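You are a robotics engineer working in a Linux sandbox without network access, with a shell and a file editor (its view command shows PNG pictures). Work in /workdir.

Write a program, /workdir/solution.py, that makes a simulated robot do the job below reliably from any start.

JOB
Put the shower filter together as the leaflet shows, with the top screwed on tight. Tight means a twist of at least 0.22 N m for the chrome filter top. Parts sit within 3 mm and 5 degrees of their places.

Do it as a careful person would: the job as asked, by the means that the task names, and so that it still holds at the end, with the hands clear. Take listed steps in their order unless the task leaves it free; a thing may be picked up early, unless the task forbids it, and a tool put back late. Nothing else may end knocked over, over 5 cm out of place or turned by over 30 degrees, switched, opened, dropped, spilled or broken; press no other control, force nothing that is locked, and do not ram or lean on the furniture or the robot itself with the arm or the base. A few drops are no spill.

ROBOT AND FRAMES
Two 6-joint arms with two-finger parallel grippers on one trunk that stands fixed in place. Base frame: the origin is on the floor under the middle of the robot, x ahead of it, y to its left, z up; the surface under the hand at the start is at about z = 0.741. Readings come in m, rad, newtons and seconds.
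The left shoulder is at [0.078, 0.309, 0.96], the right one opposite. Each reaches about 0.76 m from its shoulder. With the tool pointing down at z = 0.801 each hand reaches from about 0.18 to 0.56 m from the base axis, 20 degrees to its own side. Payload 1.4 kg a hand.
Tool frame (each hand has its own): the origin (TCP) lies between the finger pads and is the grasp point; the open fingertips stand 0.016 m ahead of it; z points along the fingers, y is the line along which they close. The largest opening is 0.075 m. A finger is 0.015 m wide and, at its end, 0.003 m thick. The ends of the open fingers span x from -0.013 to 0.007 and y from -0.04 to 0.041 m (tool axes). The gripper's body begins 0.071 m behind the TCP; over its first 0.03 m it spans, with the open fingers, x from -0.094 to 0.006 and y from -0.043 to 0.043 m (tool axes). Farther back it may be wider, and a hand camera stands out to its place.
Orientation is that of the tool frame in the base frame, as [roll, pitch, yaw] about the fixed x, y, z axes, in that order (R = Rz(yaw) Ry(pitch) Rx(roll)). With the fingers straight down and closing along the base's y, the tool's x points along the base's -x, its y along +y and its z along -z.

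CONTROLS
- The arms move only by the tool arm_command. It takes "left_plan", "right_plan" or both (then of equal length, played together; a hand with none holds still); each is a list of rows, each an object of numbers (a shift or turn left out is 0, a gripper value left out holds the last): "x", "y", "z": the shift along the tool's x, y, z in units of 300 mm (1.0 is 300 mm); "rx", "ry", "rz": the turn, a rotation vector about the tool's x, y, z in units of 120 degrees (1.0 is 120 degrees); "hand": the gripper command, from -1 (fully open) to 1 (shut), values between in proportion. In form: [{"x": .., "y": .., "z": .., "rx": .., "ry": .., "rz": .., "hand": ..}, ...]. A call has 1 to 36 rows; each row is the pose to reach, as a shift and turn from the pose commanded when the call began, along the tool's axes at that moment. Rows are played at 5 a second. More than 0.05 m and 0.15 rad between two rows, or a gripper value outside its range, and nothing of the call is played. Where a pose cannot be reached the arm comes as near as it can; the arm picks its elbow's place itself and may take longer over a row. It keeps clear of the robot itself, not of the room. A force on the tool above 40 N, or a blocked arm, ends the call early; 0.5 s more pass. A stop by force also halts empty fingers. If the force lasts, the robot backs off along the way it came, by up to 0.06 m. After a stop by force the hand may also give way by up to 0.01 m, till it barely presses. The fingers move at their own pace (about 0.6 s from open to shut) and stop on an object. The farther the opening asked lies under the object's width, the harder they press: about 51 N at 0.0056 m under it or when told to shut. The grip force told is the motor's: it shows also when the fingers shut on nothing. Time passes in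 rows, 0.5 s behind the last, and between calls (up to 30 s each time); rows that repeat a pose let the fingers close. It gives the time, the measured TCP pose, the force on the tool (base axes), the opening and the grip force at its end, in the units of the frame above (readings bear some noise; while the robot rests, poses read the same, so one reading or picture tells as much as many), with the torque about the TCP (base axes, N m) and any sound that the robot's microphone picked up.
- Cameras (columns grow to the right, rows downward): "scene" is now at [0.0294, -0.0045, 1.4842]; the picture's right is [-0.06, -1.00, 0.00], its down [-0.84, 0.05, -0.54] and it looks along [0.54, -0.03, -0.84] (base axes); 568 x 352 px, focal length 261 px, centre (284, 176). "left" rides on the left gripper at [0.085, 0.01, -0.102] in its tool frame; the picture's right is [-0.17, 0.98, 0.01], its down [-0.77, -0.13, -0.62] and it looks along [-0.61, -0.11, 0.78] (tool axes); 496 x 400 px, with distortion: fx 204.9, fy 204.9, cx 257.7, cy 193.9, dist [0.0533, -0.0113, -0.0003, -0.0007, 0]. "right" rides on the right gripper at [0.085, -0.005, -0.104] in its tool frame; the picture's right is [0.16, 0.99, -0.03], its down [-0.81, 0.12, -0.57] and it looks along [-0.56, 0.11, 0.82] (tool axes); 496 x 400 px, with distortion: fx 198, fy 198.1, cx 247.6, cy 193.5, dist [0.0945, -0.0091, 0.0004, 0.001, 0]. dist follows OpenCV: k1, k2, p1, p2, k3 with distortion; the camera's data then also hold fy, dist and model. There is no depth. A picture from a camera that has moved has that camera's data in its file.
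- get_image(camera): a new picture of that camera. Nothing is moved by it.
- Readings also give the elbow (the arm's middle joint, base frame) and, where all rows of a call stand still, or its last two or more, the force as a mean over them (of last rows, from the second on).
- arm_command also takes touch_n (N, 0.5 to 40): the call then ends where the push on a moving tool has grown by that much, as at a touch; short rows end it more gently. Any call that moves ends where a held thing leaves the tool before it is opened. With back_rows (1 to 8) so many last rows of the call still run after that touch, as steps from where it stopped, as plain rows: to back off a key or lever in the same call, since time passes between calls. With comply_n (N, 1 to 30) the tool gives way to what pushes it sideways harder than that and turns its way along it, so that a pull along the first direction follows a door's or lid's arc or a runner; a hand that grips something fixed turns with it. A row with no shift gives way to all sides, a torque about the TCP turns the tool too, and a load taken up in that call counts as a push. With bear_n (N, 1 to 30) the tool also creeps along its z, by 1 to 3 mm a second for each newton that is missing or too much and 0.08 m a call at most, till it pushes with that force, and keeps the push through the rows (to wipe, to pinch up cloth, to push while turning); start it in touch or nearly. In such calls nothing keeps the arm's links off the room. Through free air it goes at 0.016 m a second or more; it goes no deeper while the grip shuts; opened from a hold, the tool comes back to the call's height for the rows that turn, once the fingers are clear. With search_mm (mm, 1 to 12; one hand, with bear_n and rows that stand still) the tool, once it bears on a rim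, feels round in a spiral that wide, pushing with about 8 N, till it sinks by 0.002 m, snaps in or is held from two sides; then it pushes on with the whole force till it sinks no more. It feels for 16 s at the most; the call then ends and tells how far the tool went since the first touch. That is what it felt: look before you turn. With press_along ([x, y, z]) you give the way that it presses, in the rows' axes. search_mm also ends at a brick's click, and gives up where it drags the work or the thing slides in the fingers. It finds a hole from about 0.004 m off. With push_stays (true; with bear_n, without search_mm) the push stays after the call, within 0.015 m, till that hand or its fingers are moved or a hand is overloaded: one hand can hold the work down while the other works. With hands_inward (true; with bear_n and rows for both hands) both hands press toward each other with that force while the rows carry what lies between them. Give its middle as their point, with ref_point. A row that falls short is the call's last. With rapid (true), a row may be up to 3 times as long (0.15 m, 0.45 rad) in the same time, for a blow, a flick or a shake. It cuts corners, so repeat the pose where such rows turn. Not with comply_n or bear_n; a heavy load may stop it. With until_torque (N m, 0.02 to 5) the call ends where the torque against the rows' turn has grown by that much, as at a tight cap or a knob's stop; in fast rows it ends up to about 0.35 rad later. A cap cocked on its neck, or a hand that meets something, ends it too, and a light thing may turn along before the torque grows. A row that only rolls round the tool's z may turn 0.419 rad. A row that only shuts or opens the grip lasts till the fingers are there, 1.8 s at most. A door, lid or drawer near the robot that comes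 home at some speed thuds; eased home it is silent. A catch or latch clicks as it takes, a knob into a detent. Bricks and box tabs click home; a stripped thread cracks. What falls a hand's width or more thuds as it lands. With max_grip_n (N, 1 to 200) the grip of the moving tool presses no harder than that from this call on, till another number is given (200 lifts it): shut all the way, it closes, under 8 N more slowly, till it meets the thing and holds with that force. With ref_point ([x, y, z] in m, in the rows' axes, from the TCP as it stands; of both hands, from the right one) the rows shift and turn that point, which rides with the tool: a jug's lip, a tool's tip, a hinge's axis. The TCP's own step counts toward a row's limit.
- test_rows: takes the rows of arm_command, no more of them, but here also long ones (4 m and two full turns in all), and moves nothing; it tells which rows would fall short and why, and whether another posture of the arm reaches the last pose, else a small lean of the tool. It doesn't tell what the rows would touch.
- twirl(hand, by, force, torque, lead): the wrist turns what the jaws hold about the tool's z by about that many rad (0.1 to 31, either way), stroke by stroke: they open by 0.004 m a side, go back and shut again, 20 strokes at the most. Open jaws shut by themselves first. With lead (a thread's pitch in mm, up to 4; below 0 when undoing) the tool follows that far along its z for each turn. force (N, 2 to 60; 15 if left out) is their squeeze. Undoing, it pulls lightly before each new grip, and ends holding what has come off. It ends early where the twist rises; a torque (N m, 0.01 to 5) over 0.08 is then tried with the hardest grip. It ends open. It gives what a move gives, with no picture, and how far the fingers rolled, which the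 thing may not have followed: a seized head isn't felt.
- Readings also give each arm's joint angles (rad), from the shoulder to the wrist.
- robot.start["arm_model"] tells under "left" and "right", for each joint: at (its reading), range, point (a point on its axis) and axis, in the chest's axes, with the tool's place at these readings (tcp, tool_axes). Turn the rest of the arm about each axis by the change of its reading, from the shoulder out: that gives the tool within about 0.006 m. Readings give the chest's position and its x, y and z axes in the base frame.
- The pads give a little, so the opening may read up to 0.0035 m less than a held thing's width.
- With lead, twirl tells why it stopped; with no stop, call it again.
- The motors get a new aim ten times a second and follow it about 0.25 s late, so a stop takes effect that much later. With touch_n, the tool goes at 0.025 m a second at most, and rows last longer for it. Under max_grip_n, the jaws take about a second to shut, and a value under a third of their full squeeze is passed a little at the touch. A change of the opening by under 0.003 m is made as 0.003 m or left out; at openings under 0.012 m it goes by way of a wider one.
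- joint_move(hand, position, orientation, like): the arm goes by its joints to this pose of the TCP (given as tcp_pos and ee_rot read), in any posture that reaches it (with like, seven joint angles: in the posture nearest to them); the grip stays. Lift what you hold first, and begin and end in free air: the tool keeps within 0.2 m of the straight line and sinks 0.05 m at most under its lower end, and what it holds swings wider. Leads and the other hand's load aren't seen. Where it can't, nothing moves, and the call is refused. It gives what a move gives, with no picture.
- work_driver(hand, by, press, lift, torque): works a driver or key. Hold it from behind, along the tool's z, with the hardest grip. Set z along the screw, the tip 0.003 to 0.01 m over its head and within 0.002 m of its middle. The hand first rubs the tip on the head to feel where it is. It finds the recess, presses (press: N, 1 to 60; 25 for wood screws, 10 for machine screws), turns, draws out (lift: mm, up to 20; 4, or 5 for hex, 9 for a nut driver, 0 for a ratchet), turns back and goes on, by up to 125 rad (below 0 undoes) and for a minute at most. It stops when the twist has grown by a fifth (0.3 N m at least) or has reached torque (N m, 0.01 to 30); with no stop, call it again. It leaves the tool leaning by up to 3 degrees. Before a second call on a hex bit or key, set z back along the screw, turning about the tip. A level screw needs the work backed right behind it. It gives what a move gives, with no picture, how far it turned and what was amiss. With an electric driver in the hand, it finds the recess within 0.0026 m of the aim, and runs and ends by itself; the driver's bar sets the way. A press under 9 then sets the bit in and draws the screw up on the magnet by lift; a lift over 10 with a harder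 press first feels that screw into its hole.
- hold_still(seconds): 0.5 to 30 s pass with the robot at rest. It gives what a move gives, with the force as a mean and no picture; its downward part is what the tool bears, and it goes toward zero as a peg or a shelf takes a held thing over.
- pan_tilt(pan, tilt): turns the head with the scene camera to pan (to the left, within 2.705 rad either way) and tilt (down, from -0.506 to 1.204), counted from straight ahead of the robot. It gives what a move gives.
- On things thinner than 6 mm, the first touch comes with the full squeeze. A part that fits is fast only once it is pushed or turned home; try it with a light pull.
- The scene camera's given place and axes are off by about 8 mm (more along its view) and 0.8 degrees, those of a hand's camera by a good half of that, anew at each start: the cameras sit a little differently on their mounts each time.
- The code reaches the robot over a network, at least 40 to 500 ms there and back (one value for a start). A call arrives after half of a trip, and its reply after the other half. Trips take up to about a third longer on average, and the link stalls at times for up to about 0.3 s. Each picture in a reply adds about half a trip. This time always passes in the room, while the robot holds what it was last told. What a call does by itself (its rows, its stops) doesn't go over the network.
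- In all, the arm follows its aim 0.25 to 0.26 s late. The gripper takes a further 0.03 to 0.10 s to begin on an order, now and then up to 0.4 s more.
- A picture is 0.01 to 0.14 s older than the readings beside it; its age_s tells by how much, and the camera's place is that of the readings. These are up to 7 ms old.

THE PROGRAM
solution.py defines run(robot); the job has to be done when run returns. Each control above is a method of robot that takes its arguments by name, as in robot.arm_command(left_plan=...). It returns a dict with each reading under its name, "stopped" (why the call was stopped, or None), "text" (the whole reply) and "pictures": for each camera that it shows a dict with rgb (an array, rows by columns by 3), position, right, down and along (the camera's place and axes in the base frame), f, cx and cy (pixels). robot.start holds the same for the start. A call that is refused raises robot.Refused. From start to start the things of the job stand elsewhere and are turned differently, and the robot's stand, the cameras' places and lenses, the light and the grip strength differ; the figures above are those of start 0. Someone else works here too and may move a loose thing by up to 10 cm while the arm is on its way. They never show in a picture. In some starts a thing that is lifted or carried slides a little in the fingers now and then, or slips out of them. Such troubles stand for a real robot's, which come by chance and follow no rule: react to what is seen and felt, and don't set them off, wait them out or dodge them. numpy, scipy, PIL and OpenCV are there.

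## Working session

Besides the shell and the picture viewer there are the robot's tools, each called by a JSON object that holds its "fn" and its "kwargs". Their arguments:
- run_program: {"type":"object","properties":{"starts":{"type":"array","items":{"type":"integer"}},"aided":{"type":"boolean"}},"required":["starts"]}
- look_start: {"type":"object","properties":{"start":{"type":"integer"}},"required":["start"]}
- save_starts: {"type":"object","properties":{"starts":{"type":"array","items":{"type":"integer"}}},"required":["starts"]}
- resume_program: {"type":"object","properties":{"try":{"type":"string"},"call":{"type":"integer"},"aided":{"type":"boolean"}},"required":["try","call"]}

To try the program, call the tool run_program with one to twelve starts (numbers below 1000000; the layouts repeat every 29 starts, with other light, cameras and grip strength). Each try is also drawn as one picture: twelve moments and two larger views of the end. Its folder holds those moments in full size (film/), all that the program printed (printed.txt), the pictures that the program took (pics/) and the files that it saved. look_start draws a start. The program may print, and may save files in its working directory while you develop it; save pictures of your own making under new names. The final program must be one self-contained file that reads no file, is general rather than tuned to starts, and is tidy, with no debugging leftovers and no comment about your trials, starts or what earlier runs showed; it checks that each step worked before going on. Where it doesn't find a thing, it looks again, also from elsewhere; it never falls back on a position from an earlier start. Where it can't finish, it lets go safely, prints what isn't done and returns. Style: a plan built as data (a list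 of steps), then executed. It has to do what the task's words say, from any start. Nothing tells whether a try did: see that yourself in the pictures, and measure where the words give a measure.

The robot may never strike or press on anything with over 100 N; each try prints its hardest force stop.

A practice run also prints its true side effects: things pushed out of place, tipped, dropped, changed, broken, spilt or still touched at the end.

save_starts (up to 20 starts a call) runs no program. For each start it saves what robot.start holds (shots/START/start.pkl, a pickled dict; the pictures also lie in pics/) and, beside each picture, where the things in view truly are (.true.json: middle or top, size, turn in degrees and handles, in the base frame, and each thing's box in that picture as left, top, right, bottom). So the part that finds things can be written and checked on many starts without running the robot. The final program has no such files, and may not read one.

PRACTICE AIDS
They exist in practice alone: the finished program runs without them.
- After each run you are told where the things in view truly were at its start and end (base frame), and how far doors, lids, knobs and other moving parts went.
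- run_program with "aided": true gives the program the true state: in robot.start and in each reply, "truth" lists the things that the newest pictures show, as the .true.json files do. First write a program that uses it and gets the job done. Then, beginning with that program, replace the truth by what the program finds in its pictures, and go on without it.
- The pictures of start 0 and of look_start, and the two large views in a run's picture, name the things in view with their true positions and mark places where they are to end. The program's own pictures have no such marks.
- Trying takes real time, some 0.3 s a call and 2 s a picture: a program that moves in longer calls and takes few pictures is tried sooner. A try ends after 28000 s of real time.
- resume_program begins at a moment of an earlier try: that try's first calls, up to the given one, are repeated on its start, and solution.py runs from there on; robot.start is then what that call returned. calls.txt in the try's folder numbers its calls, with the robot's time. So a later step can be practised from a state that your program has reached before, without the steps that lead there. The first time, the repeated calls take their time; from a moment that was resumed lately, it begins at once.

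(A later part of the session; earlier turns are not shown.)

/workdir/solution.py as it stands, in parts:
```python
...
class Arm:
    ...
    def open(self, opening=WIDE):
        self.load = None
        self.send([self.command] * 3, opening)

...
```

View /workdir/view/a.png

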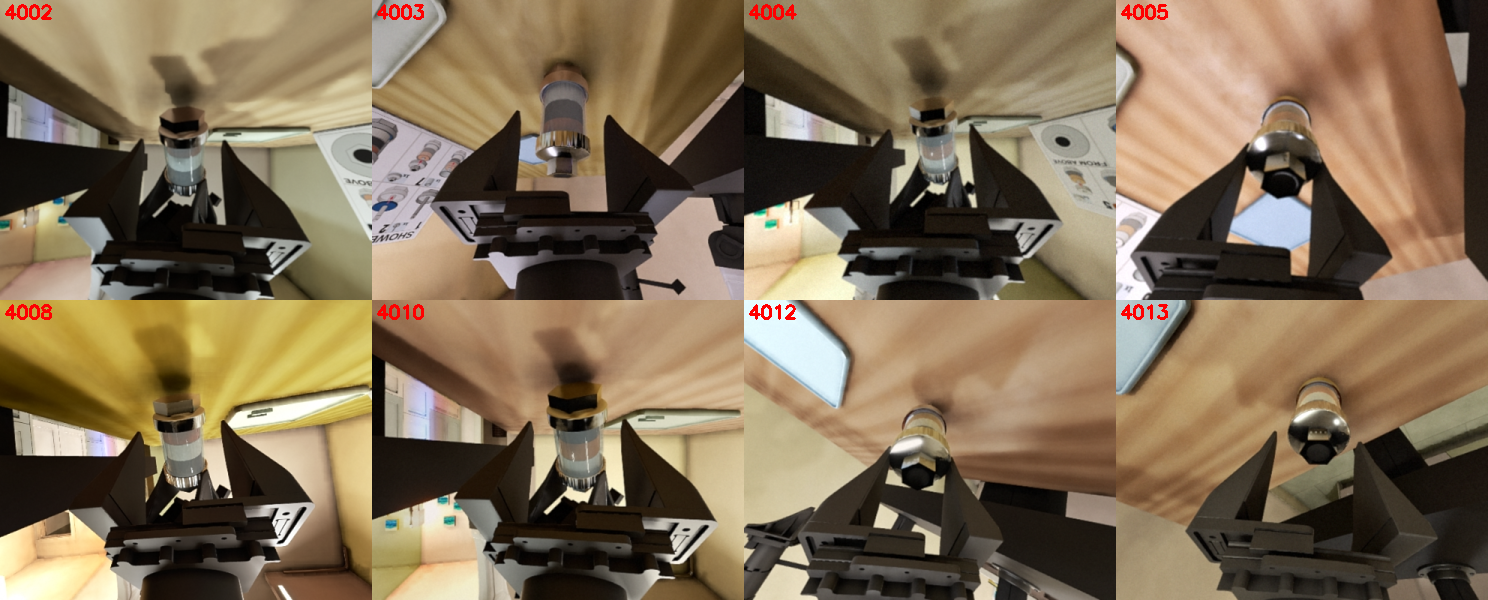

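{"fn": "run_program", "kwargs": {"starts": [4014,4015,4016,4017,4018,4019,4020,4021]}}

```text
start 4014: the program ran to its end; ended at 958 s after 518 calls; force stops 0; side effects: none; picture: runs/068_start4014/film.png
truly, at the start (base frame, m): chrome filter foot middle [0.51, 0.035, 0.786], turned 110.0 degrees; blue sealing washer middle [0.527, -0.143, 0.751], turned -73.0 degrees; cotton cartridge middle [0.513, 0.218, 0.752], turned -150.0 degrees; carbon cartridge middle [0.459, 0.12, 0.752], turned -132.0 degrees; mineral cartridge middle [0.539, 0.146, 0.752], turned -174.0 degrees; clear filter shell middle [0.635, -0.147, 0.774], turned 174.0 degrees; chrome filter top middle [0.62, -0.219, 0.76], turned -2.0 degrees; blue cartridge tray middle [0.485, 0.181, 0.742], turned -75.0 degrees
truly, at the end (base frame, m): chrome filter foot middle [0.341, 0.002, 0.786], turned -46.0 degrees; cotton cartridge middle [0.34, 0.002, 0.77], turned 35.0 degrees; carbon cartridge middle [0.34, 0.002, 0.79], turned 67.0 degrees; mineral cartridge middle [0.34, 0.002, 0.811], turned 18.0 degrees; clear filter shell middle [0.34, 0.002, 0.792], turned -8.0 degrees; chrome filter top middle [0.341, 0.002, 0.837], turned -55.0 degrees; blue cartridge tray middle [0.485, 0.181, 0.742], turned -75.0 degrees; green filter tray middle [0.579, -0.189, 0.742], turned -84.0 degrees
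put on the shell: the shell is no longer where it was
The filter is together and its top is tight.

start 4015: the program ran to its end; ended at 945 s after 558 calls; force stops 0; side effects: none; picture: runs/068_start4015/film.png
truly, at the start (base frame, m): chrome filter foot middle [0.514, -0.082, 0.795], turned -1.0 degrees; blue sealing washer middle [0.481, -0.175, 0.757], turned -103.0 degrees; carbon cartridge middle [0.646, 0.271, 0.758], turned 71.0 degrees; mineral cartridge middle [0.551, 0.263, 0.758], turned 91.0 degrees; cotton cartridge middle [0.545, 0.203, 0.758], turned -111.0 degrees; clear filter shell middle [0.546, -0.194, 0.781], turned -35.0 degrees; chrome filter top middle [0.436, -0.247, 0.766], turned -54.0 degrees; green filter tray middle [0.5, -0.227, 0.747], turned -110.0 degrees
truly, at the end (base frame, m): chrome filter foot middle [0.323, 0.0, 0.795], turned -98.0 degrees; carbon cartridge middle [0.323, 0.0, 0.777], turned -72.0 degrees; mineral cartridge middle [0.323, -0.001, 0.799], turned -131.0 degrees; cotton cartridge middle [0.323, 0.0, 0.822], turned 90.0 degrees; clear filter shell middle [0.323, -0.001, 0.8], turned -121.0 degrees; chrome filter top middle [0.323, 0.0, 0.849], turned -3.0 degrees; green filter tray middle [0.5, -0.227, 0.747], turned -110.0 degrees
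put on the first cartridge: the left fingers didn't get the hold they should
put on the first cartridge: the left fingers didn't get the hold they should
The filter is together and its top is tight.

start 4016: the program ran to its end; ended at 828 s after 492 calls; force stops 0; side effects: none; picture: runs/068_start4016/film.png
truly, at the start (base frame, m): chrome filter foot middle [0.468, 0.13, 0.794], turned 70.0 degrees; blue sealing washer middle [0.491, -0.076, 0.757], turned -97.0 degrees; mineral cartridge middle [0.527, 0.288, 0.758], turned -156.0 degrees; cotton cartridge middle [0.604, 0.301, 0.758], turned -62.0 degrees; carbon cartridge middle [0.494, 0.238, 0.758], turned 72.0 degrees; clear filter shell middle [0.578, -0.077, 0.781], turned -161.0 degrees; chrome filter top middle [0.546, -0.166, 0.766], turned 148.0 degrees; green filter tray middle [0.526, -0.127, 0.748], turned -102.0 degrees
truly, at the end (base frame, m): chrome filter foot middle [0.325, -0.001, 0.794], turned -73.0 degrees; mineral cartridge middle [0.325, -0.001, 0.777], turned 4.0 degrees; cotton cartridge middle [0.325, -0.001, 0.799], turned 131.0 degrees; carbon cartridge middle [0.324, -0.001, 0.821], turned -116.0 degrees; clear filter shell middle [0.324, -0.001, 0.8], turned 107.0 degrees; chrome filter top middle [0.325, -0.001, 0.847], turned 171.0 degrees; blue cartridge tray middle [0.55, 0.262, 0.748], turned -96.0 degrees; green filter tray middle [0.526, -0.127, 0.748], turned -102.0 degrees
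put on the third cartridge: the carbon is no longer where it was
The filter is together and its top is tight.

start 4017: the program ran to its end; ended at 904 s after 542 calls; force stops 0; side effects: none; picture: runs/068_start4017/film.png
truly, at the start (base frame, m): chrome filter foot middle [0.456, -0.062, 0.79], turned 87.0 degrees; blue sealing washer middle [0.47, -0.205, 0.753], turned -109.0 degrees; cotton cartridge middle [0.534, 0.207, 0.754], turned 121.0 degrees; carbon cartridge middle [0.468, 0.112, 0.754], turned 112.0 degrees; mineral cartridge middle [0.564, 0.125, 0.754], turned 136.0 degrees; clear filter shell middle [0.551, -0.221, 0.777], turned -55.0 degrees; chrome filter top middle [0.504, -0.283, 0.762], turned 77.0 degrees; green filter tray middle [0.517, -0.251, 0.744], turned -89.0 degrees
truly, at the end (base frame, m): chrome filter foot middle [0.321, -0.004, 0.79], turned -19.0 degrees; cotton cartridge middle [0.32, -0.004, 0.773], turned -40.0 degrees; carbon cartridge middle [0.32, -0.004, 0.794], turned -42.0 degrees; mineral cartridge middle [0.32, -0.004, 0.816], turned -18.0 degrees; clear filter shell middle [0.32, -0.004, 0.796], turned -152.0 degrees; chrome filter top middle [0.321, -0.004, 0.842], turned 110.0 degrees; green filter tray middle [0.517, -0.251, 0.744], turned -89.0 degrees; blue cartridge tray middle [0.535, 0.154, 0.744], turned -111.0 degrees
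put on the second cartridge: the carbon is no longer where it was
The filter is together and its top is tight.

start 4018: the program ran to its end; ended at 863 s after 499 calls; force stops 0; side effects: none; picture: runs/068_start4018/film.png
truly, at the start (base frame, m): chrome filter foot middle [0.536, 0.006, 0.795], turned 2.0 degrees; blue sealing washer middle [0.504, -0.176, 0.759], turned 111.0 degrees; cotton cartridge middle [0.461, 0.162, 0.76], turned -16.0 degrees; carbon cartridge middle [0.476, 0.247, 0.76], turned -145.0 degrees; mineral cartridge middle [0.564, 0.204, 0.76], turned 97.0 degrees; clear filter shell middle [0.587, -0.164, 0.782], turned -55.0 degrees; chrome filter top middle [0.522, -0.263, 0.768], turned -174.0 degrees; blue cartridge tray middle [0.505, 0.19, 0.749], turned -94.0 degrees; green filter tray middle [0.563, -0.216, 0.749], turned -79.0 degrees
truly, at the end (base frame, m): chrome filter foot middle [0.332, 0.001, 0.795], turned -154.0 degrees; cotton cartridge middle [0.331, 0.001, 0.778], turned 174.0 degrees; carbon cartridge middle [0.331, 0.001, 0.8], turned 6.0 degrees; mineral cartridge middle [0.331, 0.001, 0.821], turned -82.0 degrees; clear filter shell middle [0.331, 0.001, 0.801], turned -162.0 degrees; chrome filter top middle [0.332, 0.001, 0.848], turned 71.0 degrees; blue cartridge tray middle [0.505, 0.19, 0.749], turned -94.0 degrees; green filter tray middle [0.563, -0.216, 0.749], turned -79.0 degrees
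put on the second cartridge: the carbon is no longer where it was
The filter is together and its top is tight.

start 4019: the program ran to its end; ended at 820 s after 510 calls; force stops 0; side effects: none; picture: runs/068_start4019/film.png
truly, at the start (base frame, m): chrome filter foot middle [0.449, -0.021, 0.794], turned -126.0 degrees; blue sealing washer middle [0.423, -0.157, 0.758], turned -113.0 degrees; carbon cartridge middle [0.552, 0.161, 0.759], turned -156.0 degrees; mineral cartridge middle [0.581, 0.21, 0.759], turned 142.0 degrees; cotton cartridge middle [0.523, 0.257, 0.759], turned -62.0 degrees; clear filter shell middle [0.497, -0.164, 0.781], turned -85.0 degrees; chrome filter top middle [0.481, -0.247, 0.766], turned -103.0 degrees; green filter tray middle [0.463, -0.21, 0.749], turned -99.0 degrees
truly, at the end (base frame, m): chrome filter foot middle [0.329, -0.001, 0.794], turned 124.0 degrees; carbon cartridge middle [0.329, -0.001, 0.777], turned 4.0 degrees; mineral cartridge middle [0.329, -0.001, 0.798], turned -18.0 degrees; cotton cartridge middle [0.329, -0.001, 0.819], turned 133.0 degrees; clear filter shell middle [0.329, -0.001, 0.799], turned -176.0 degrees; chrome filter top middle [0.329, -0.001, 0.845], turned -10.0 degrees; green filter tray middle [0.463, -0.21, 0.749], turned -99.0 degrees; blue cartridge tray middle [0.544, 0.184, 0.749], turned -113.0 degrees
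The filter is together and its top is tight.

start 4020: the program ran to its end; ended at 1126 s after 558 calls; force stops 0; side effects: none; picture: runs/068_start4020/film.png
truly, at the start (base frame, m): chrome filter foot middle [0.536, 0.036, 0.792], turned -169.0 degrees; blue sealing washer middle [0.478, -0.138, 0.753], turned -114.0 degrees; mineral cartridge middle [0.608, 0.198, 0.755], turned -75.0 degrees; cotton cartridge middle [0.507, 0.161, 0.755], turned -161.0 degrees; carbon cartridge middle [0.494, 0.26, 0.755], turned 101.0 degrees; clear filter shell middle [0.552, -0.16, 0.778], turned 123.0 degrees; chrome filter top middle [0.426, -0.221, 0.763], turned 29.0 degrees; green filter tray middle [0.498, -0.194, 0.744], turned -111.0 degrees
truly, at the end (base frame, m): chrome filter foot middle [0.331, 0.006, 0.792], turned -4.0 degrees; mineral cartridge middle [0.331, 0.006, 0.774], turned 71.0 degrees; cotton cartridge middle [0.33, 0.007, 0.796], turned -7.0 degrees; carbon cartridge middle [0.331, 0.006, 0.818], turned -118.0 degrees; clear filter shell middle [0.33, 0.006, 0.797], turned -20.0 degrees; chrome filter top middle [0.331, 0.006, 0.845], turned 8.0 degrees; green filter tray middle [0.498, -0.194, 0.744], turned -111.0 degrees; blue cartridge tray middle [0.537, 0.186, 0.744], turned -110.0 degrees
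The filter is together and its top is tight.

start 4021: the program ran to its end; ended at 811 s after 496 calls; force stops 0; side effects: none; picture: runs/068_start4021/film.png
truly, at the start (base frame, m): chrome filter foot middle [0.488, 0.107, 0.798], turned 63.0 degrees; blue sealing washer middle [0.52, -0.057, 0.763], turned 72.0 degrees; mineral cartridge middle [0.469, 0.23, 0.764], turned -157.0 degrees; cotton cartridge middle [0.468, 0.339, 0.764], turned 87.0 degrees; carbon cartridge middle [0.588, 0.248, 0.764], turned -127.0 degrees; clear filter shell middle [0.616, -0.045, 0.785], turned -73.0 degrees; chrome filter top middle [0.542, -0.137, 0.771], turned 54.0 degrees
truly, at the end (base frame, m): chrome filter foot middle [0.323, 0.0, 0.798], turned -77.0 degrees; mineral cartridge middle [0.323, 0.0, 0.781], turned 48.0 degrees; cotton cartridge middle [0.322, 0.0, 0.802], turned -83.0 degrees; carbon cartridge middle [0.323, 0.0, 0.823], turned 74.0 degrees; clear filter shell middle [0.323, 0.0, 0.803], turned -165.0 degrees; chrome filter top middle [0.323, 0.0, 0.848], turned 99.0 degrees; blue cartridge tray middle [0.538, 0.293, 0.754], turned -85.0 degrees
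The filter is together and its top is tight.
```

```bash
cd /workdir && cmp solution.py dev/final_v4.py && echo same && wc -l solution.py && python3 -c "import ast;ast.parse(open('solution.py').read());print('parses')" && grep -n -i -E "open\(|truth|pickle|imwrite|\.save\(|start [0-9]|trial|debug" solution.py | head -20
```

```text
same
1589 solution.py
parses
679:    def open(self, opening=WIDE):
1190:        arm.open(self.opening_for(name))
1229:        arm.open()
1231:            arm.open(width + 2 * MM)
1233:            arm.open()
1455:            arm.open()
1544:            self.busy.open()
```

```bash
cd /workdir && sed -n 1,80p solution.py && echo ... && tail -n 130 solution.py
```

```text
"""Put the shower filter together as the leaflet shows and screw its top on tight.

The head camera reads the order of the cartridges from the leaflet. The hand cameras find the parts
by their outlines, and each sighting also refines a model of how the arms differ from their readings.
The foot is stood where both hands reach it, and the parts are threaded on while both hands' cameras watch.
The top is run down on the table, then tightened while the other hand holds the foot.
A part that slips or is moved is sought again, first where the head camera sees a change on the table.
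"""
import itertools
from contextlib import suppress
from dataclasses import dataclass, replace

import cv2
import numpy as np
from scipy.linalg import block_diag
from scipy.spatial.distance import cdist
from scipy.spatial.transform import Rotation

MM = 0.001
UP = np.array([0.0, 0.0, 1.0])
UPRIGHT = np.eye(3)
NOMINAL_TABLE = 0.741


class Setback(Exception):
    """A step did not work out; it may be tried again."""


# ---------------------------------------------------------------- geometry

def unit(v):
    return v / np.maximum(np.linalg.norm(v, axis=-1, keepdims=True), 1e-12)


def length(v):
    return np.linalg.norm(v, axis=-1)


def turn(vector):
    return cv2.Rodrigues(np.array(vector, float))[0]


def turn_vector(matrix):
    return Rotation.from_matrix(matrix).as_rotvec()


def frame(axes):
    """The rotation nearest to three rounded axes."""
    u, _, v = np.linalg.svd(np.array(axes, float).T)
    return u @ v


def levelling(axis):
    """The rotation vector that stands this axis upright."""
    return unit(np.cross(axis, UP)) * np.arccos(np.clip(axis[2], -1, 1))


def tilt_of(axes):
    return length(levelling(axes[:, 2]))


def tool_axes(heading, lean=0.0, roll=0.0):
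    """Fingers down, leaning toward the heading and closing across it, then rolled."""
    return turn(heading * UP) @ turn([0, -lean, 0]) @ np.diag([-1.0, 1.0, -1.0]) @ turn(roll * UP)


def circle(count):
    angle = np.arange(count) * 2 * np.pi / count
    return np.c_[np.cos(angle), np.sin(angle), np.zeros(count)]


def patch(radius, step, first=UPRIGHT[0], second=UPRIGHT[1]):
    """A square grid of shifts in the plane of two directions."""
    ticks = step * np.arange(-np.ceil(radius / step), np.ceil(radius / step) + 1)
    a, b = np.meshgrid(ticks, ticks)
    return a.reshape(-1, 1) * first + b.reshape(-1, 1) * second


# ---------------------------------------------------------------- the parts

...
            self.robot.pan_tilt(pan=pan, tilt=tilt)
            order = cartridge_order(self.overview())
            if order:
                self.panels.update(zip((3, 4, 5), order))
                return
        raise Setback("the leaflet can't be read")

    def survey(self):
        self.world.spots.clear()  # one part taken for another would keep that one from being found
        self.search(PARTS, LOOKOUTS, thorough=True)
        for name in PARTS:
            if self.spot(name).seen < 3:  # from one side, other edges can pass for a faint outline
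                self.views_of(self.spot(name).base, [name])

    def place_foot(self):
        self.take_stock()
        self.stand(self.pick("foot"))

    def add(self, panel):
        self.take_stock()
        name = self.panels[panel]
        seat, lost = self.seat(name), not self.holder(name) and name not in self.world.spots
        if not lost or self.level_seen(name, seat, enough=0.57 if name == "top" else 0.42) is None:
            arm = self.pick(name)
            if self.thread(arm):
                self.lower(arm)
            self.let_go(arm)
        level = self.level_seen(name, seat)
        if level is None or level > seat + 5:
            raise Setback(f"the {name} isn't in its place")
        self.note_level(name, seat)

    def run_down(self):
        stops = 0
        for _ in range(11):
            if not self.stroke():
                stops += 1
                if self.thread_left() <= 0.25 + 0.75 * stops:
                    return
        if self.thread_left() > 2.6:
            raise Setback("the top doesn't go down")

    def tighten(self):
        self.take_stock()
        arm = self.right
        if not arm.load:
            self.stand_up_filter()
            self.take_top()
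            arm.load = Load("foot", arm.opening, self.world.spots.pop("foot").base, UPRIGHT, *arm.pose())
            arm.rise(0.02)
        cup = np.r_[WORK_SPOTS[0], self.world.table + 0.052]
        axes = tool_axes(np.pi / 2, TILT, -0.7)
        arm.move(cup + self.world.size(19) * axes[:, 2] - axes @ arm.load.base + 0.01 * UP, axes)
        self.world.look(arm)
        beside = tool_axes(-np.pi / 2, np.pi / 2 - TILT)
        self.cross(self.left, cup - 0.1 * beside[:, 2], beside)
        self.hold_cup()
        tight = self.wrench()
        self.leave_cup()
        if not tight:
            with suppress(Setback):
                self.set_down()
            self.run_down()
            raise Setback("the top had farther to go")

    def set_down(self):
        if self.right.load:
            self.stand(self.right)
        self.stand_up_filter()
        if self.thread_left() > 2.6:
            raise Setback("the top isn't all the way down")

    def withdraw(self):
        for arm in self.arms:
            if arm.load:
                self.put(arm, SPARE_SPOTS)
            self.park(arm)

    def recover(self):
        """After a setback, let go of whatever isn't being carried."""
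        if length(self.left.pose()[0] - self.right.pose()[0]) < 0.13:
            self.leave_cup()
        self.busy.relax()
        if not self.busy.load:
            self.busy.open()


# ---------------------------------------------------------------- the plan

PLAN = [
    ("get the arms ready", Job.prepare),
    ("read the leaflet", Job.read_leaflet),
    ("find the parts", Job.survey),
    ("stand the foot where both hands reach it", Job.place_foot),
    ("put in the washer", Job.add, 2),
    ("put on the first cartridge", Job.add, 3),
    ("put on the second cartridge", Job.add, 4),
    ("put on the third cartridge", Job.add, 5),
    ("put on the shell", Job.add, 6),
    ("put on the top", Job.add, 7),
    ("run the top down its thread", Job.run_down),
    ("tighten the top", Job.tighten),
    ("stand the filter on the table", Job.set_down),
    ("take the hands away", Job.withdraw),
]
TRIES = 8


def carry_out(job, what, action, *details):
    for attempt in range(TRIES):
        job.setbacks = attempt
        try:
            if attempt:
                job.recover()
            action(job, *details)
            return True
        except (Setback, job.robot.Refused) as trouble:
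            print(f"{what}: {trouble}")
    return False


def run(robot):
    job = Job(robot)
    for index, step in enumerate(PLAN):
        if not carry_out(job, *step):
            carry_out(job, "let go", Job.recover)
            carry_out(job, *PLAN[-1])
            print("Not done:", "; ".join(what for what, *_ in PLAN[index:]))
            return
    print("The filter is together and its top is tight.")
```

{"fn": "run_program", "kwargs": {"starts": [4022,4023,4024,4025,4026,4027,4028,4029,4030]}}

```text
start 4022: the program ran to its end; ended at 1029 s after 596 calls; force stops 0; side effects: none; picture: runs/069_start4022/film.png
truly, at the start (base frame, m): chrome filter foot middle [0.423, 0.075, 0.796], turned -67.0 degrees; blue sealing washer middle [0.485, -0.069, 0.759], turned 78.0 degrees; carbon cartridge middle [0.452, 0.325, 0.761], turned -126.0 degrees; mineral cartridge middle [0.522, 0.303, 0.761], turned -106.0 degrees; cotton cartridge middle [0.475, 0.244, 0.761], turned -149.0 degrees; clear filter shell middle [0.581, -0.131, 0.783], turned -28.0 degrees; chrome filter top middle [0.477, -0.151, 0.768], turned -13.0 degrees; blue cartridge tray middle [0.496, 0.29, 0.75], turned -81.0 degrees; green filter tray middle [0.527, -0.113, 0.75], turned -94.0 degrees
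truly, at the end (base frame, m): chrome filter foot middle [0.331, 0.002, 0.796], turned 143.0 degrees; carbon cartridge middle [0.33, 0.002, 0.779], turned 48.0 degrees; mineral cartridge middle [0.33, 0.002, 0.801], turned 43.0 degrees; cotton cartridge middle [0.33, 0.002, 0.822], turned 40.0 degrees; clear filter shell middle [0.33, 0.002, 0.801], turned -131.0 degrees; chrome filter top middle [0.331, 0.002, 0.848], turned 161.0 degrees; blue cartridge tray middle [0.496, 0.29, 0.75], turned -81.0 degrees
put on the second cartridge: the mineral slipped out of the fingers
tighten the top: the foot slipped out of the fingers
The filter is together and its top is tight.

start 4023: the program ran to its end; ended at 985 s after 538 calls; force stops 0; side effects: none; picture: runs/069_start4023/film.png
truly, at the start (base frame, m): chrome filter foot middle [0.487, -0.092, 0.804], turned -46.0 degrees; blue sealing washer middle [0.442, -0.203, 0.762], turned 91.0 degrees; carbon cartridge middle [0.522, 0.115, 0.764], turned 133.0 degrees; mineral cartridge middle [0.432, 0.144, 0.764], turned 4.0 degrees; cotton cartridge middle [0.537, 0.205, 0.764], turned -180.0 degrees; clear filter shell middle [0.516, -0.232, 0.789], turned 85.0 degrees; chrome filter top middle [0.452, -0.298, 0.773], turned -100.0 degrees; green filter tray middle [0.472, -0.252, 0.753], turned -96.0 degrees; filter leaflet middle [0.725, -0.141, 0.875], turned -85.0 degrees; blue cartridge tray middle [0.499, 0.161, 0.753], turned -108.0 degrees
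truly, at the end (base frame, m): chrome filter foot middle [0.331, 0.004, 0.804], turned 139.0 degrees; carbon cartridge middle [0.331, 0.004, 0.786], turned -49.0 degrees; mineral cartridge middle [0.331, 0.004, 0.809], turned -177.0 degrees; cotton cartridge middle [0.33, 0.004, 0.833], turned -11.0 degrees; clear filter shell middle [0.331, 0.004, 0.81], turned -33.0 degrees; chrome filter top middle [0.331, 0.004, 0.862], turned -37.0 degrees; green filter tray middle [0.472, -0.252, 0.753], turned -96.0 degrees; blue cartridge tray middle [0.499, 0.161, 0.753], turned -108.0 degrees
stand the foot where both hands reach it: the foot is no longer where it was
The filter is together and its top is tight.

start 4024: the program ran to its end; ended at 946 s after 542 calls; force stops 0; side effects: none; picture: runs/069_start4024/film.png
truly, at the start (base frame, m): chrome filter foot middle [0.539, 0.029, 0.785], turned 175.0 degrees; blue sealing washer middle [0.493, -0.11, 0.747], turned 66.0 degrees; mineral cartridge middle [0.524, 0.219, 0.749], turned 99.0 degrees; cotton cartridge middle [0.449, 0.207, 0.749], turned 37.0 degrees; carbon cartridge middle [0.572, 0.189, 0.749], turned 160.0 degrees; clear filter shell middle [0.562, -0.091, 0.771], turned 103.0 degrees; chrome filter top middle [0.492, -0.196, 0.756], turned 20.0 degrees; blue cartridge tray middle [0.514, 0.251, 0.738], turned -91.0 degrees
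truly, at the end (base frame, m): chrome filter foot middle [0.32, -0.003, 0.785], turned 50.0 degrees; mineral cartridge middle [0.32, -0.003, 0.767], turned -45.0 degrees; cotton cartridge middle [0.32, -0.003, 0.789], turned -103.0 degrees; carbon cartridge middle [0.32, -0.003, 0.81], turned 19.0 degrees; clear filter shell middle [0.32, -0.003, 0.79], turned 23.0 degrees; chrome filter top middle [0.32, -0.003, 0.837], turned 70.0 degrees; blue cartridge tray middle [0.514, 0.251, 0.738], turned -91.0 degrees; green filter tray middle [0.542, -0.155, 0.738], turned -83.0 degrees
put on the shell: the shell isn't in its place
The filter is together and its top is tight.

start 4025: the program ran to its end; ended at 938 s after 522 calls; force stops 0; side effects: none; picture: runs/069_start4025/film.png
truly, at the start (base frame, m): chrome filter foot middle [0.43, -0.023, 0.789], turned 30.0 degrees; blue sealing washer middle [0.48, -0.18, 0.753], turned 89.0 degrees; carbon cartridge middle [0.558, 0.181, 0.754], turned -54.0 degrees; mineral cartridge middle [0.495, 0.233, 0.754], turned 54.0 degrees; cotton cartridge middle [0.523, 0.104, 0.754], turned 45.0 degrees; clear filter shell middle [0.562, -0.221, 0.776], turned 16.0 degrees; chrome filter top middle [0.453, -0.251, 0.762], turned -127.0 degrees; green filter tray middle [0.513, -0.235, 0.744], turned -101.0 degrees
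truly, at the end (base frame, m): chrome filter foot middle [0.32, 0.002, 0.789], turned -66.0 degrees; carbon cartridge middle [0.32, 0.001, 0.772], turned 161.0 degrees; mineral cartridge middle [0.319, 0.001, 0.793], turned -94.0 degrees; cotton cartridge middle [0.319, 0.002, 0.814], turned -88.0 degrees; clear filter shell middle [0.319, 0.002, 0.794], turned -52.0 degrees; chrome filter top middle [0.32, 0.002, 0.84], turned -52.0 degrees; green filter tray middle [0.512, -0.235, 0.744], turned -101.0 degrees; blue cartridge tray middle [0.525, 0.167, 0.744], turned -110.0 degrees
The filter is together and its top is tight.

start 4026: the program ran to its end; ended at 854 s after 502 calls; force stops 0; side effects: none; picture: runs/069_start4026/film.png
truly, at the start (base frame, m): chrome filter foot middle [0.514, -0.123, 0.794], turned -68.0 degrees; blue sealing washer middle [0.454, -0.24, 0.756], turned 95.0 degrees; cotton cartridge middle [0.607, 0.121, 0.757], turned -154.0 degrees; carbon cartridge middle [0.62, 0.18, 0.757], turned 89.0 degrees; mineral cartridge middle [0.52, 0.162, 0.757], turned -67.0 degrees; clear filter shell middle [0.547, -0.239, 0.78], turned -153.0 degrees; chrome filter top middle [0.527, -0.34, 0.765], turned -62.0 degrees; green filter tray middle [0.486, -0.286, 0.746], turned -99.0 degrees
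truly, at the end (base frame, m): chrome filter foot middle [0.323, -0.001, 0.794], turned -155.0 degrees; cotton cartridge middle [0.323, -0.002, 0.776], turned 26.0 degrees; carbon cartridge middle [0.322, -0.001, 0.798], turned -44.0 degrees; mineral cartridge middle [0.322, -0.001, 0.82], turned 165.0 degrees; clear filter shell middle [0.323, -0.001, 0.799], turned 148.0 degrees; chrome filter top middle [0.323, -0.001, 0.848], turned 75.0 degrees; green filter tray middle [0.486, -0.286, 0.746], turned -99.0 degrees
The filter is together and its top is tight.

start 4027: the program ran to its end; ended at 1044 s after 536 calls; force stops 0; side effects: none; picture: runs/069_start4027/film.png
truly, at the start (base frame, m): chrome filter foot middle [0.497, -0.124, 0.793], turned 75.0 degrees; blue sealing washer middle [0.426, -0.207, 0.756], turned -116.0 degrees; carbon cartridge middle [0.596, 0.097, 0.758], turned 177.0 degrees; mineral cartridge middle [0.499, 0.116, 0.758], turned 47.0 degrees; cotton cartridge middle [0.568, 0.19, 0.758], turned 151.0 degrees; clear filter shell middle [0.512, -0.241, 0.78], turned 169.0 degrees; chrome filter top middle [0.47, -0.305, 0.766], turned -33.0 degrees; green filter tray middle [0.461, -0.262, 0.748], turned -103.0 degrees
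truly, at the end (base frame, m): chrome filter foot middle [0.328, -0.003, 0.793], turned -52.0 degrees; carbon cartridge middle [0.327, -0.003, 0.776], turned 1.0 degrees; mineral cartridge middle [0.327, -0.003, 0.798], turned -126.0 degrees; cotton cartridge middle [0.327, -0.004, 0.819], turned -32.0 degrees; clear filter shell middle [0.327, -0.003, 0.799], turned 50.0 degrees; chrome filter top middle [0.328, -0.003, 0.845], turned 171.0 degrees; green filter tray middle [0.461, -0.262, 0.748], turned -103.0 degrees; blue cartridge tray middle [0.534, 0.161, 0.748], turned -87.0 degrees
The filter is together and its top is tight.

start 4028: the program ran to its end; ended at 949 s after 536 calls; force stops 0; side effects: none; picture: runs/069_start4028/film.png
truly, at the start (base frame, m): chrome filter foot middle [0.471, -0.008, 0.793], turned -99.0 degrees; blue sealing washer middle [0.466, -0.15, 0.755], turned -104.0 degrees; carbon cartridge middle [0.554, 0.111, 0.756], turned 117.0 degrees; mineral cartridge middle [0.43, 0.145, 0.756], turned 56.0 degrees; cotton cartridge middle [0.519, 0.222, 0.756], turned 71.0 degrees; clear filter shell middle [0.554, -0.176, 0.78], turned -113.0 degrees; chrome filter top middle [0.475, -0.232, 0.765], turned -68.0 degrees; green filter tray middle [0.502, -0.203, 0.746], turned -102.0 degrees; blue cartridge tray middle [0.479, 0.157, 0.746], turned -73.0 degrees
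truly, at the end (base frame, m): chrome filter foot middle [0.326, 0.001, 0.793], turned 144.0 degrees; blue sealing washer middle [0.325, 0.002, 0.762], turned 173.0 degrees; carbon cartridge middle [0.325, 0.001, 0.776], turned -39.0 degrees; mineral cartridge middle [0.325, 0.001, 0.798], turned -99.0 degrees; cotton cartridge middle [0.325, 0.001, 0.82], turned -99.0 degrees; clear filter shell middle [0.325, 0.001, 0.799], turned 118.0 degrees; chrome filter top middle [0.326, 0.001, 0.848], turned -130.0 degrees; green filter tray middle [0.502, -0.203, 0.746], turned -102.0 degrees; blue cartridge tray middle [0.479, 0.157, 0.746], turned -73.0 degrees
put on the shell: the top is no longer where it was
The filter is together and its top is tight.

start 4029: the program ran to its end; ended at 889 s after 519 calls; force stops 0; side effects: none; picture: runs/069_start4029/film.png
truly, at the start (base frame, m): chrome filter foot middle [0.451, -0.039, 0.799], turned 5.0 degrees; blue sealing washer middle [0.467, -0.211, 0.764], turned 114.0 degrees; cotton cartridge middle [0.517, 0.097, 0.765], turned -173.0 degrees; carbon cartridge middle [0.522, 0.16, 0.765], turned 42.0 degrees; mineral cartridge middle [0.628, 0.156, 0.765], turned -166.0 degrees; clear filter shell middle [0.55, -0.214, 0.786], turned -144.0 degrees; chrome filter top middle [0.536, -0.301, 0.772], turned -62.0 degrees; blue cartridge tray middle [0.568, 0.14, 0.755], turned -98.0 degrees; green filter tray middle [0.506, -0.266, 0.755], turned -98.0 degrees
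truly, at the end (base frame, m): chrome filter foot middle [0.333, -0.002, 0.799], turned -88.0 degrees; cotton cartridge middle [0.333, -0.002, 0.783], turned 32.0 degrees; carbon cartridge middle [0.332, -0.003, 0.803], turned -97.0 degrees; mineral cartridge middle [0.332, -0.002, 0.824], turned 52.0 degrees; clear filter shell middle [0.332, -0.002, 0.804], turned 147.0 degrees; chrome filter top middle [0.333, -0.002, 0.849], turned -124.0 degrees; green filter tray middle [0.506, -0.266, 0.755], turned -98.0 degrees
The filter is together and its top is tight.

start 4030: the program ran to its end; ended at 895 s after 524 calls; force stops 0; side effects: none; picture: runs/069_start4030/film.png
truly, at the start (base frame, m): chrome filter foot middle [0.496, -0.134, 0.792], turned 134.0 degrees; blue sealing washer middle [0.419, -0.253, 0.757], turned -65.0 degrees; mineral cartridge middle [0.604, 0.048, 0.758], turned -3.0 degrees; cotton cartridge middle [0.586, 0.118, 0.758], turned 16.0 degrees; carbon cartridge middle [0.494, 0.012, 0.758], turned -39.0 degrees; clear filter shell middle [0.504, -0.254, 0.78], turned -90.0 degrees; chrome filter top middle [0.52, -0.346, 0.765], turned 130.0 degrees; green filter tray middle [0.466, -0.306, 0.748], turned -91.0 degrees; filter leaflet middle [0.739, -0.18, 0.875], turned -104.0 degrees
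truly, at the end (base frame, m): chrome filter foot middle [0.324, -0.001, 0.792], turned 21.0 degrees; mineral cartridge middle [0.324, -0.001, 0.776], turned -167.0 degrees; cotton cartridge middle [0.323, -0.001, 0.797], turned -154.0 degrees; carbon cartridge middle [0.323, -0.001, 0.818], turned 166.0 degrees; clear filter shell middle [0.323, -0.001, 0.798], turned 171.0 degrees; chrome filter top middle [0.324, -0.001, 0.844], turned -57.0 degrees; green filter tray middle [0.466, -0.306, 0.748], turned -91.0 degrees
The filter is together and its top is tight.
```

View /workdir/runs/069_start4022/film.png

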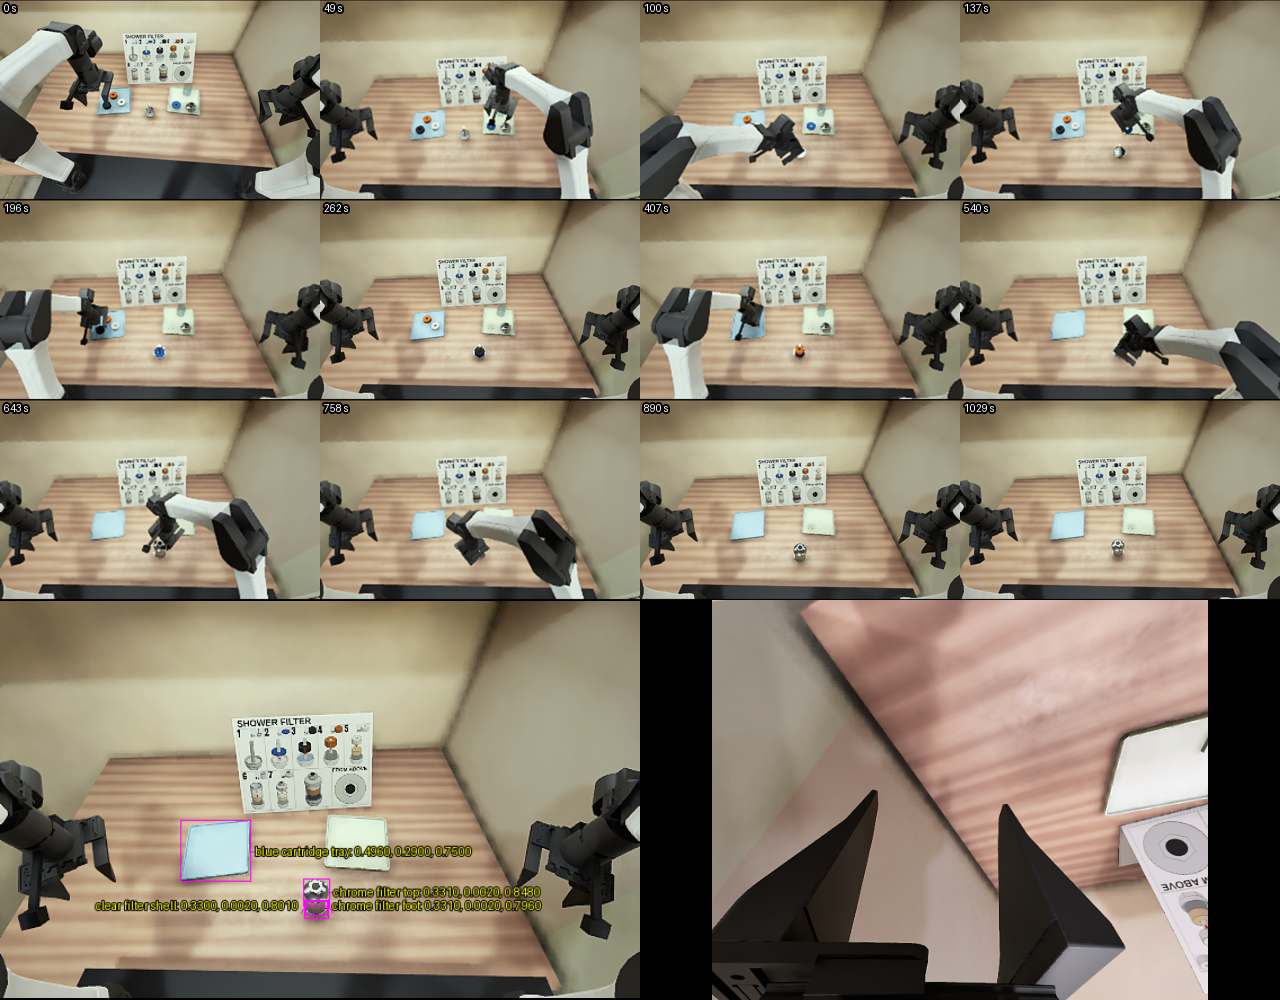

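View /workdir/runs/069_start4024/film.png

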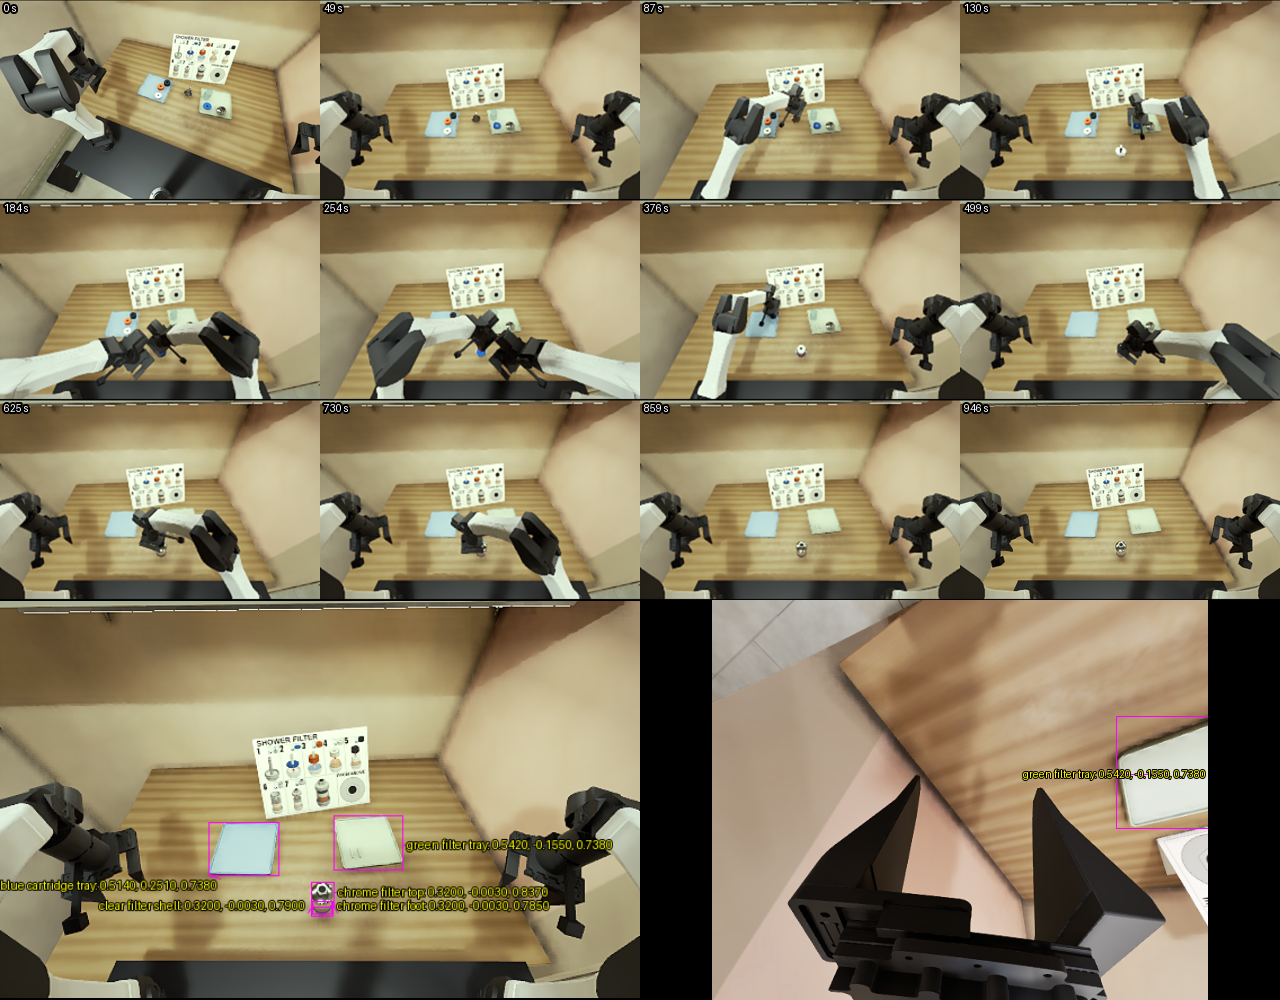

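```bash
cd /workdir && ls runs/069_start4022 && grep -n "def wrench" -A32 solution.py && tail -n 75 runs/069_start4022/calls.txt | cut -c1-220
```

```text
calls.txt
film
film.png
pics
printed.txt
solution.py
1435:    def wrench(self):
1436-        """Turn the top against the other hand; tells whether it got tight before the hands came near each other."""
1437-        arm, twists = self.right, [0, 0]
1438-        (place, axes), limit = arm.pose(), arm.joints[5] + 1.2
1439-        while min(twists) < TIGHT and arm.joints[5] + arm.lag()[5] < limit:
1440-            axes = arm.roll(place, axes, max(TIGHT + 0.1 - twists[1], 0) / WRISTS_STIFFNESS)
1441-            twists = [twists[1], arm.twist()]
1442-        arm.relax()
1443-        return min(twists) >= TIGHT
1444-
1445-    def thread_left(self):
1446-        """How far the top is seen to be over the end of its thread, in mm."""
1447-        self.note_level("top", self.level_seen("top", self.levels["top"]) or TOP_LOOSE)
1448-        return self.levels["top"] - TOP_HOME
1449-
1450-    # the steps of the plan
1451-
1452-    def prepare(self):
1453-        for arm in self.arms:
1454-            arm.reset()
1455-            arm.open()
1456-            arm.photograph()
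1457-
1458-    def read_leaflet(self):
1459-        for pan, tilt in ((0, 0.85), (0.3, 0.7), (-0.3, 0.7), (0.1, 0.55), (-0.1, 1.0)):
1460-            self.robot.pan_tilt(pan=pan, tilt=tilt)
1461-            order = cartridge_order(self.overview())
1462-            if order:
1463-                self.panels.update(zip((3, 4, 5), order))
1464-                return
1465-        raise Setback("the leaflet can't be read")
1466-
1467-    def survey(self):
522 852.8 s get_image
523 860.7 s arm_command
524 862.7 s arm_command
525 862.8 s get_image
526 865.1 s arm_command
527 866.1 s arm_command
528 866.2 s get_image
529 867.9 s arm_command
530 868.9 s arm_command
531 871.7 s arm_command
532 872.7 s arm_command
533 874.2 s arm_command
534 876.0 s arm_command
535 877.7 s arm_command
536 878.7 s arm_command
537 880.3 s arm_command
538 888.2 s arm_command
539 890.2 s arm_command
540 890.3 s get_image
541 897.4 s arm_command
542 897.4 s get_image
543 900.4 s arm_command
544 900.7 s get_image
545 903.5 s arm_command
546 903.5 s get_image
547 940.8 s arm_command
548 948.7 s arm_command
549 950.7 s arm_command
550 950.8 s get_image
551 953.3 s arm_command
552 954.3 s arm_command
553 954.4 s get_image
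554 956.1 s arm_command
555 957.1 s arm_command
556 959.9 s arm_command
557 960.9 s arm_command
558 961.9 s arm_command
559 963.7 s arm_command
560 965.7 s arm_command
561 965.8 s get_image
562 972.3 s arm_command
563 974.9 s arm_command
564 975.0 s get_image
565 976.4 s arm_command
566 976.5 s get_image
567 978.7 s arm_command
568 979.9 s arm_command
569 980.9 s arm_command
570 981.9 s arm_command
571 984.5 s arm_command
572 985.5 s arm_command
573 986.5 s arm_command
574 988.1 s arm_command
575 989.0 s arm_command
576 989.8 s arm_command
577 990.6 s arm_command
578 991.4 s arm_command
579 992.4 s arm_command
580 993.3 s arm_command
581 994.7 s arm_command
582 997.1 s arm_command
583 1004.6 s arm_command
584 1008.3 s arm_command
585 1008.4 s get_image
586 1010.6 s arm_command
587 1011.8 s arm_command
588 1012.9 s arm_command
589 1014.5 s arm_command
590 1015.4 s arm_command
591 1016.8 s arm_command
592 1020.5 s arm_command
593 1020.6 s get_image
594 1022.4 s arm_command
595 1022.5 s get_image
596 1028.7 s arm_command
```

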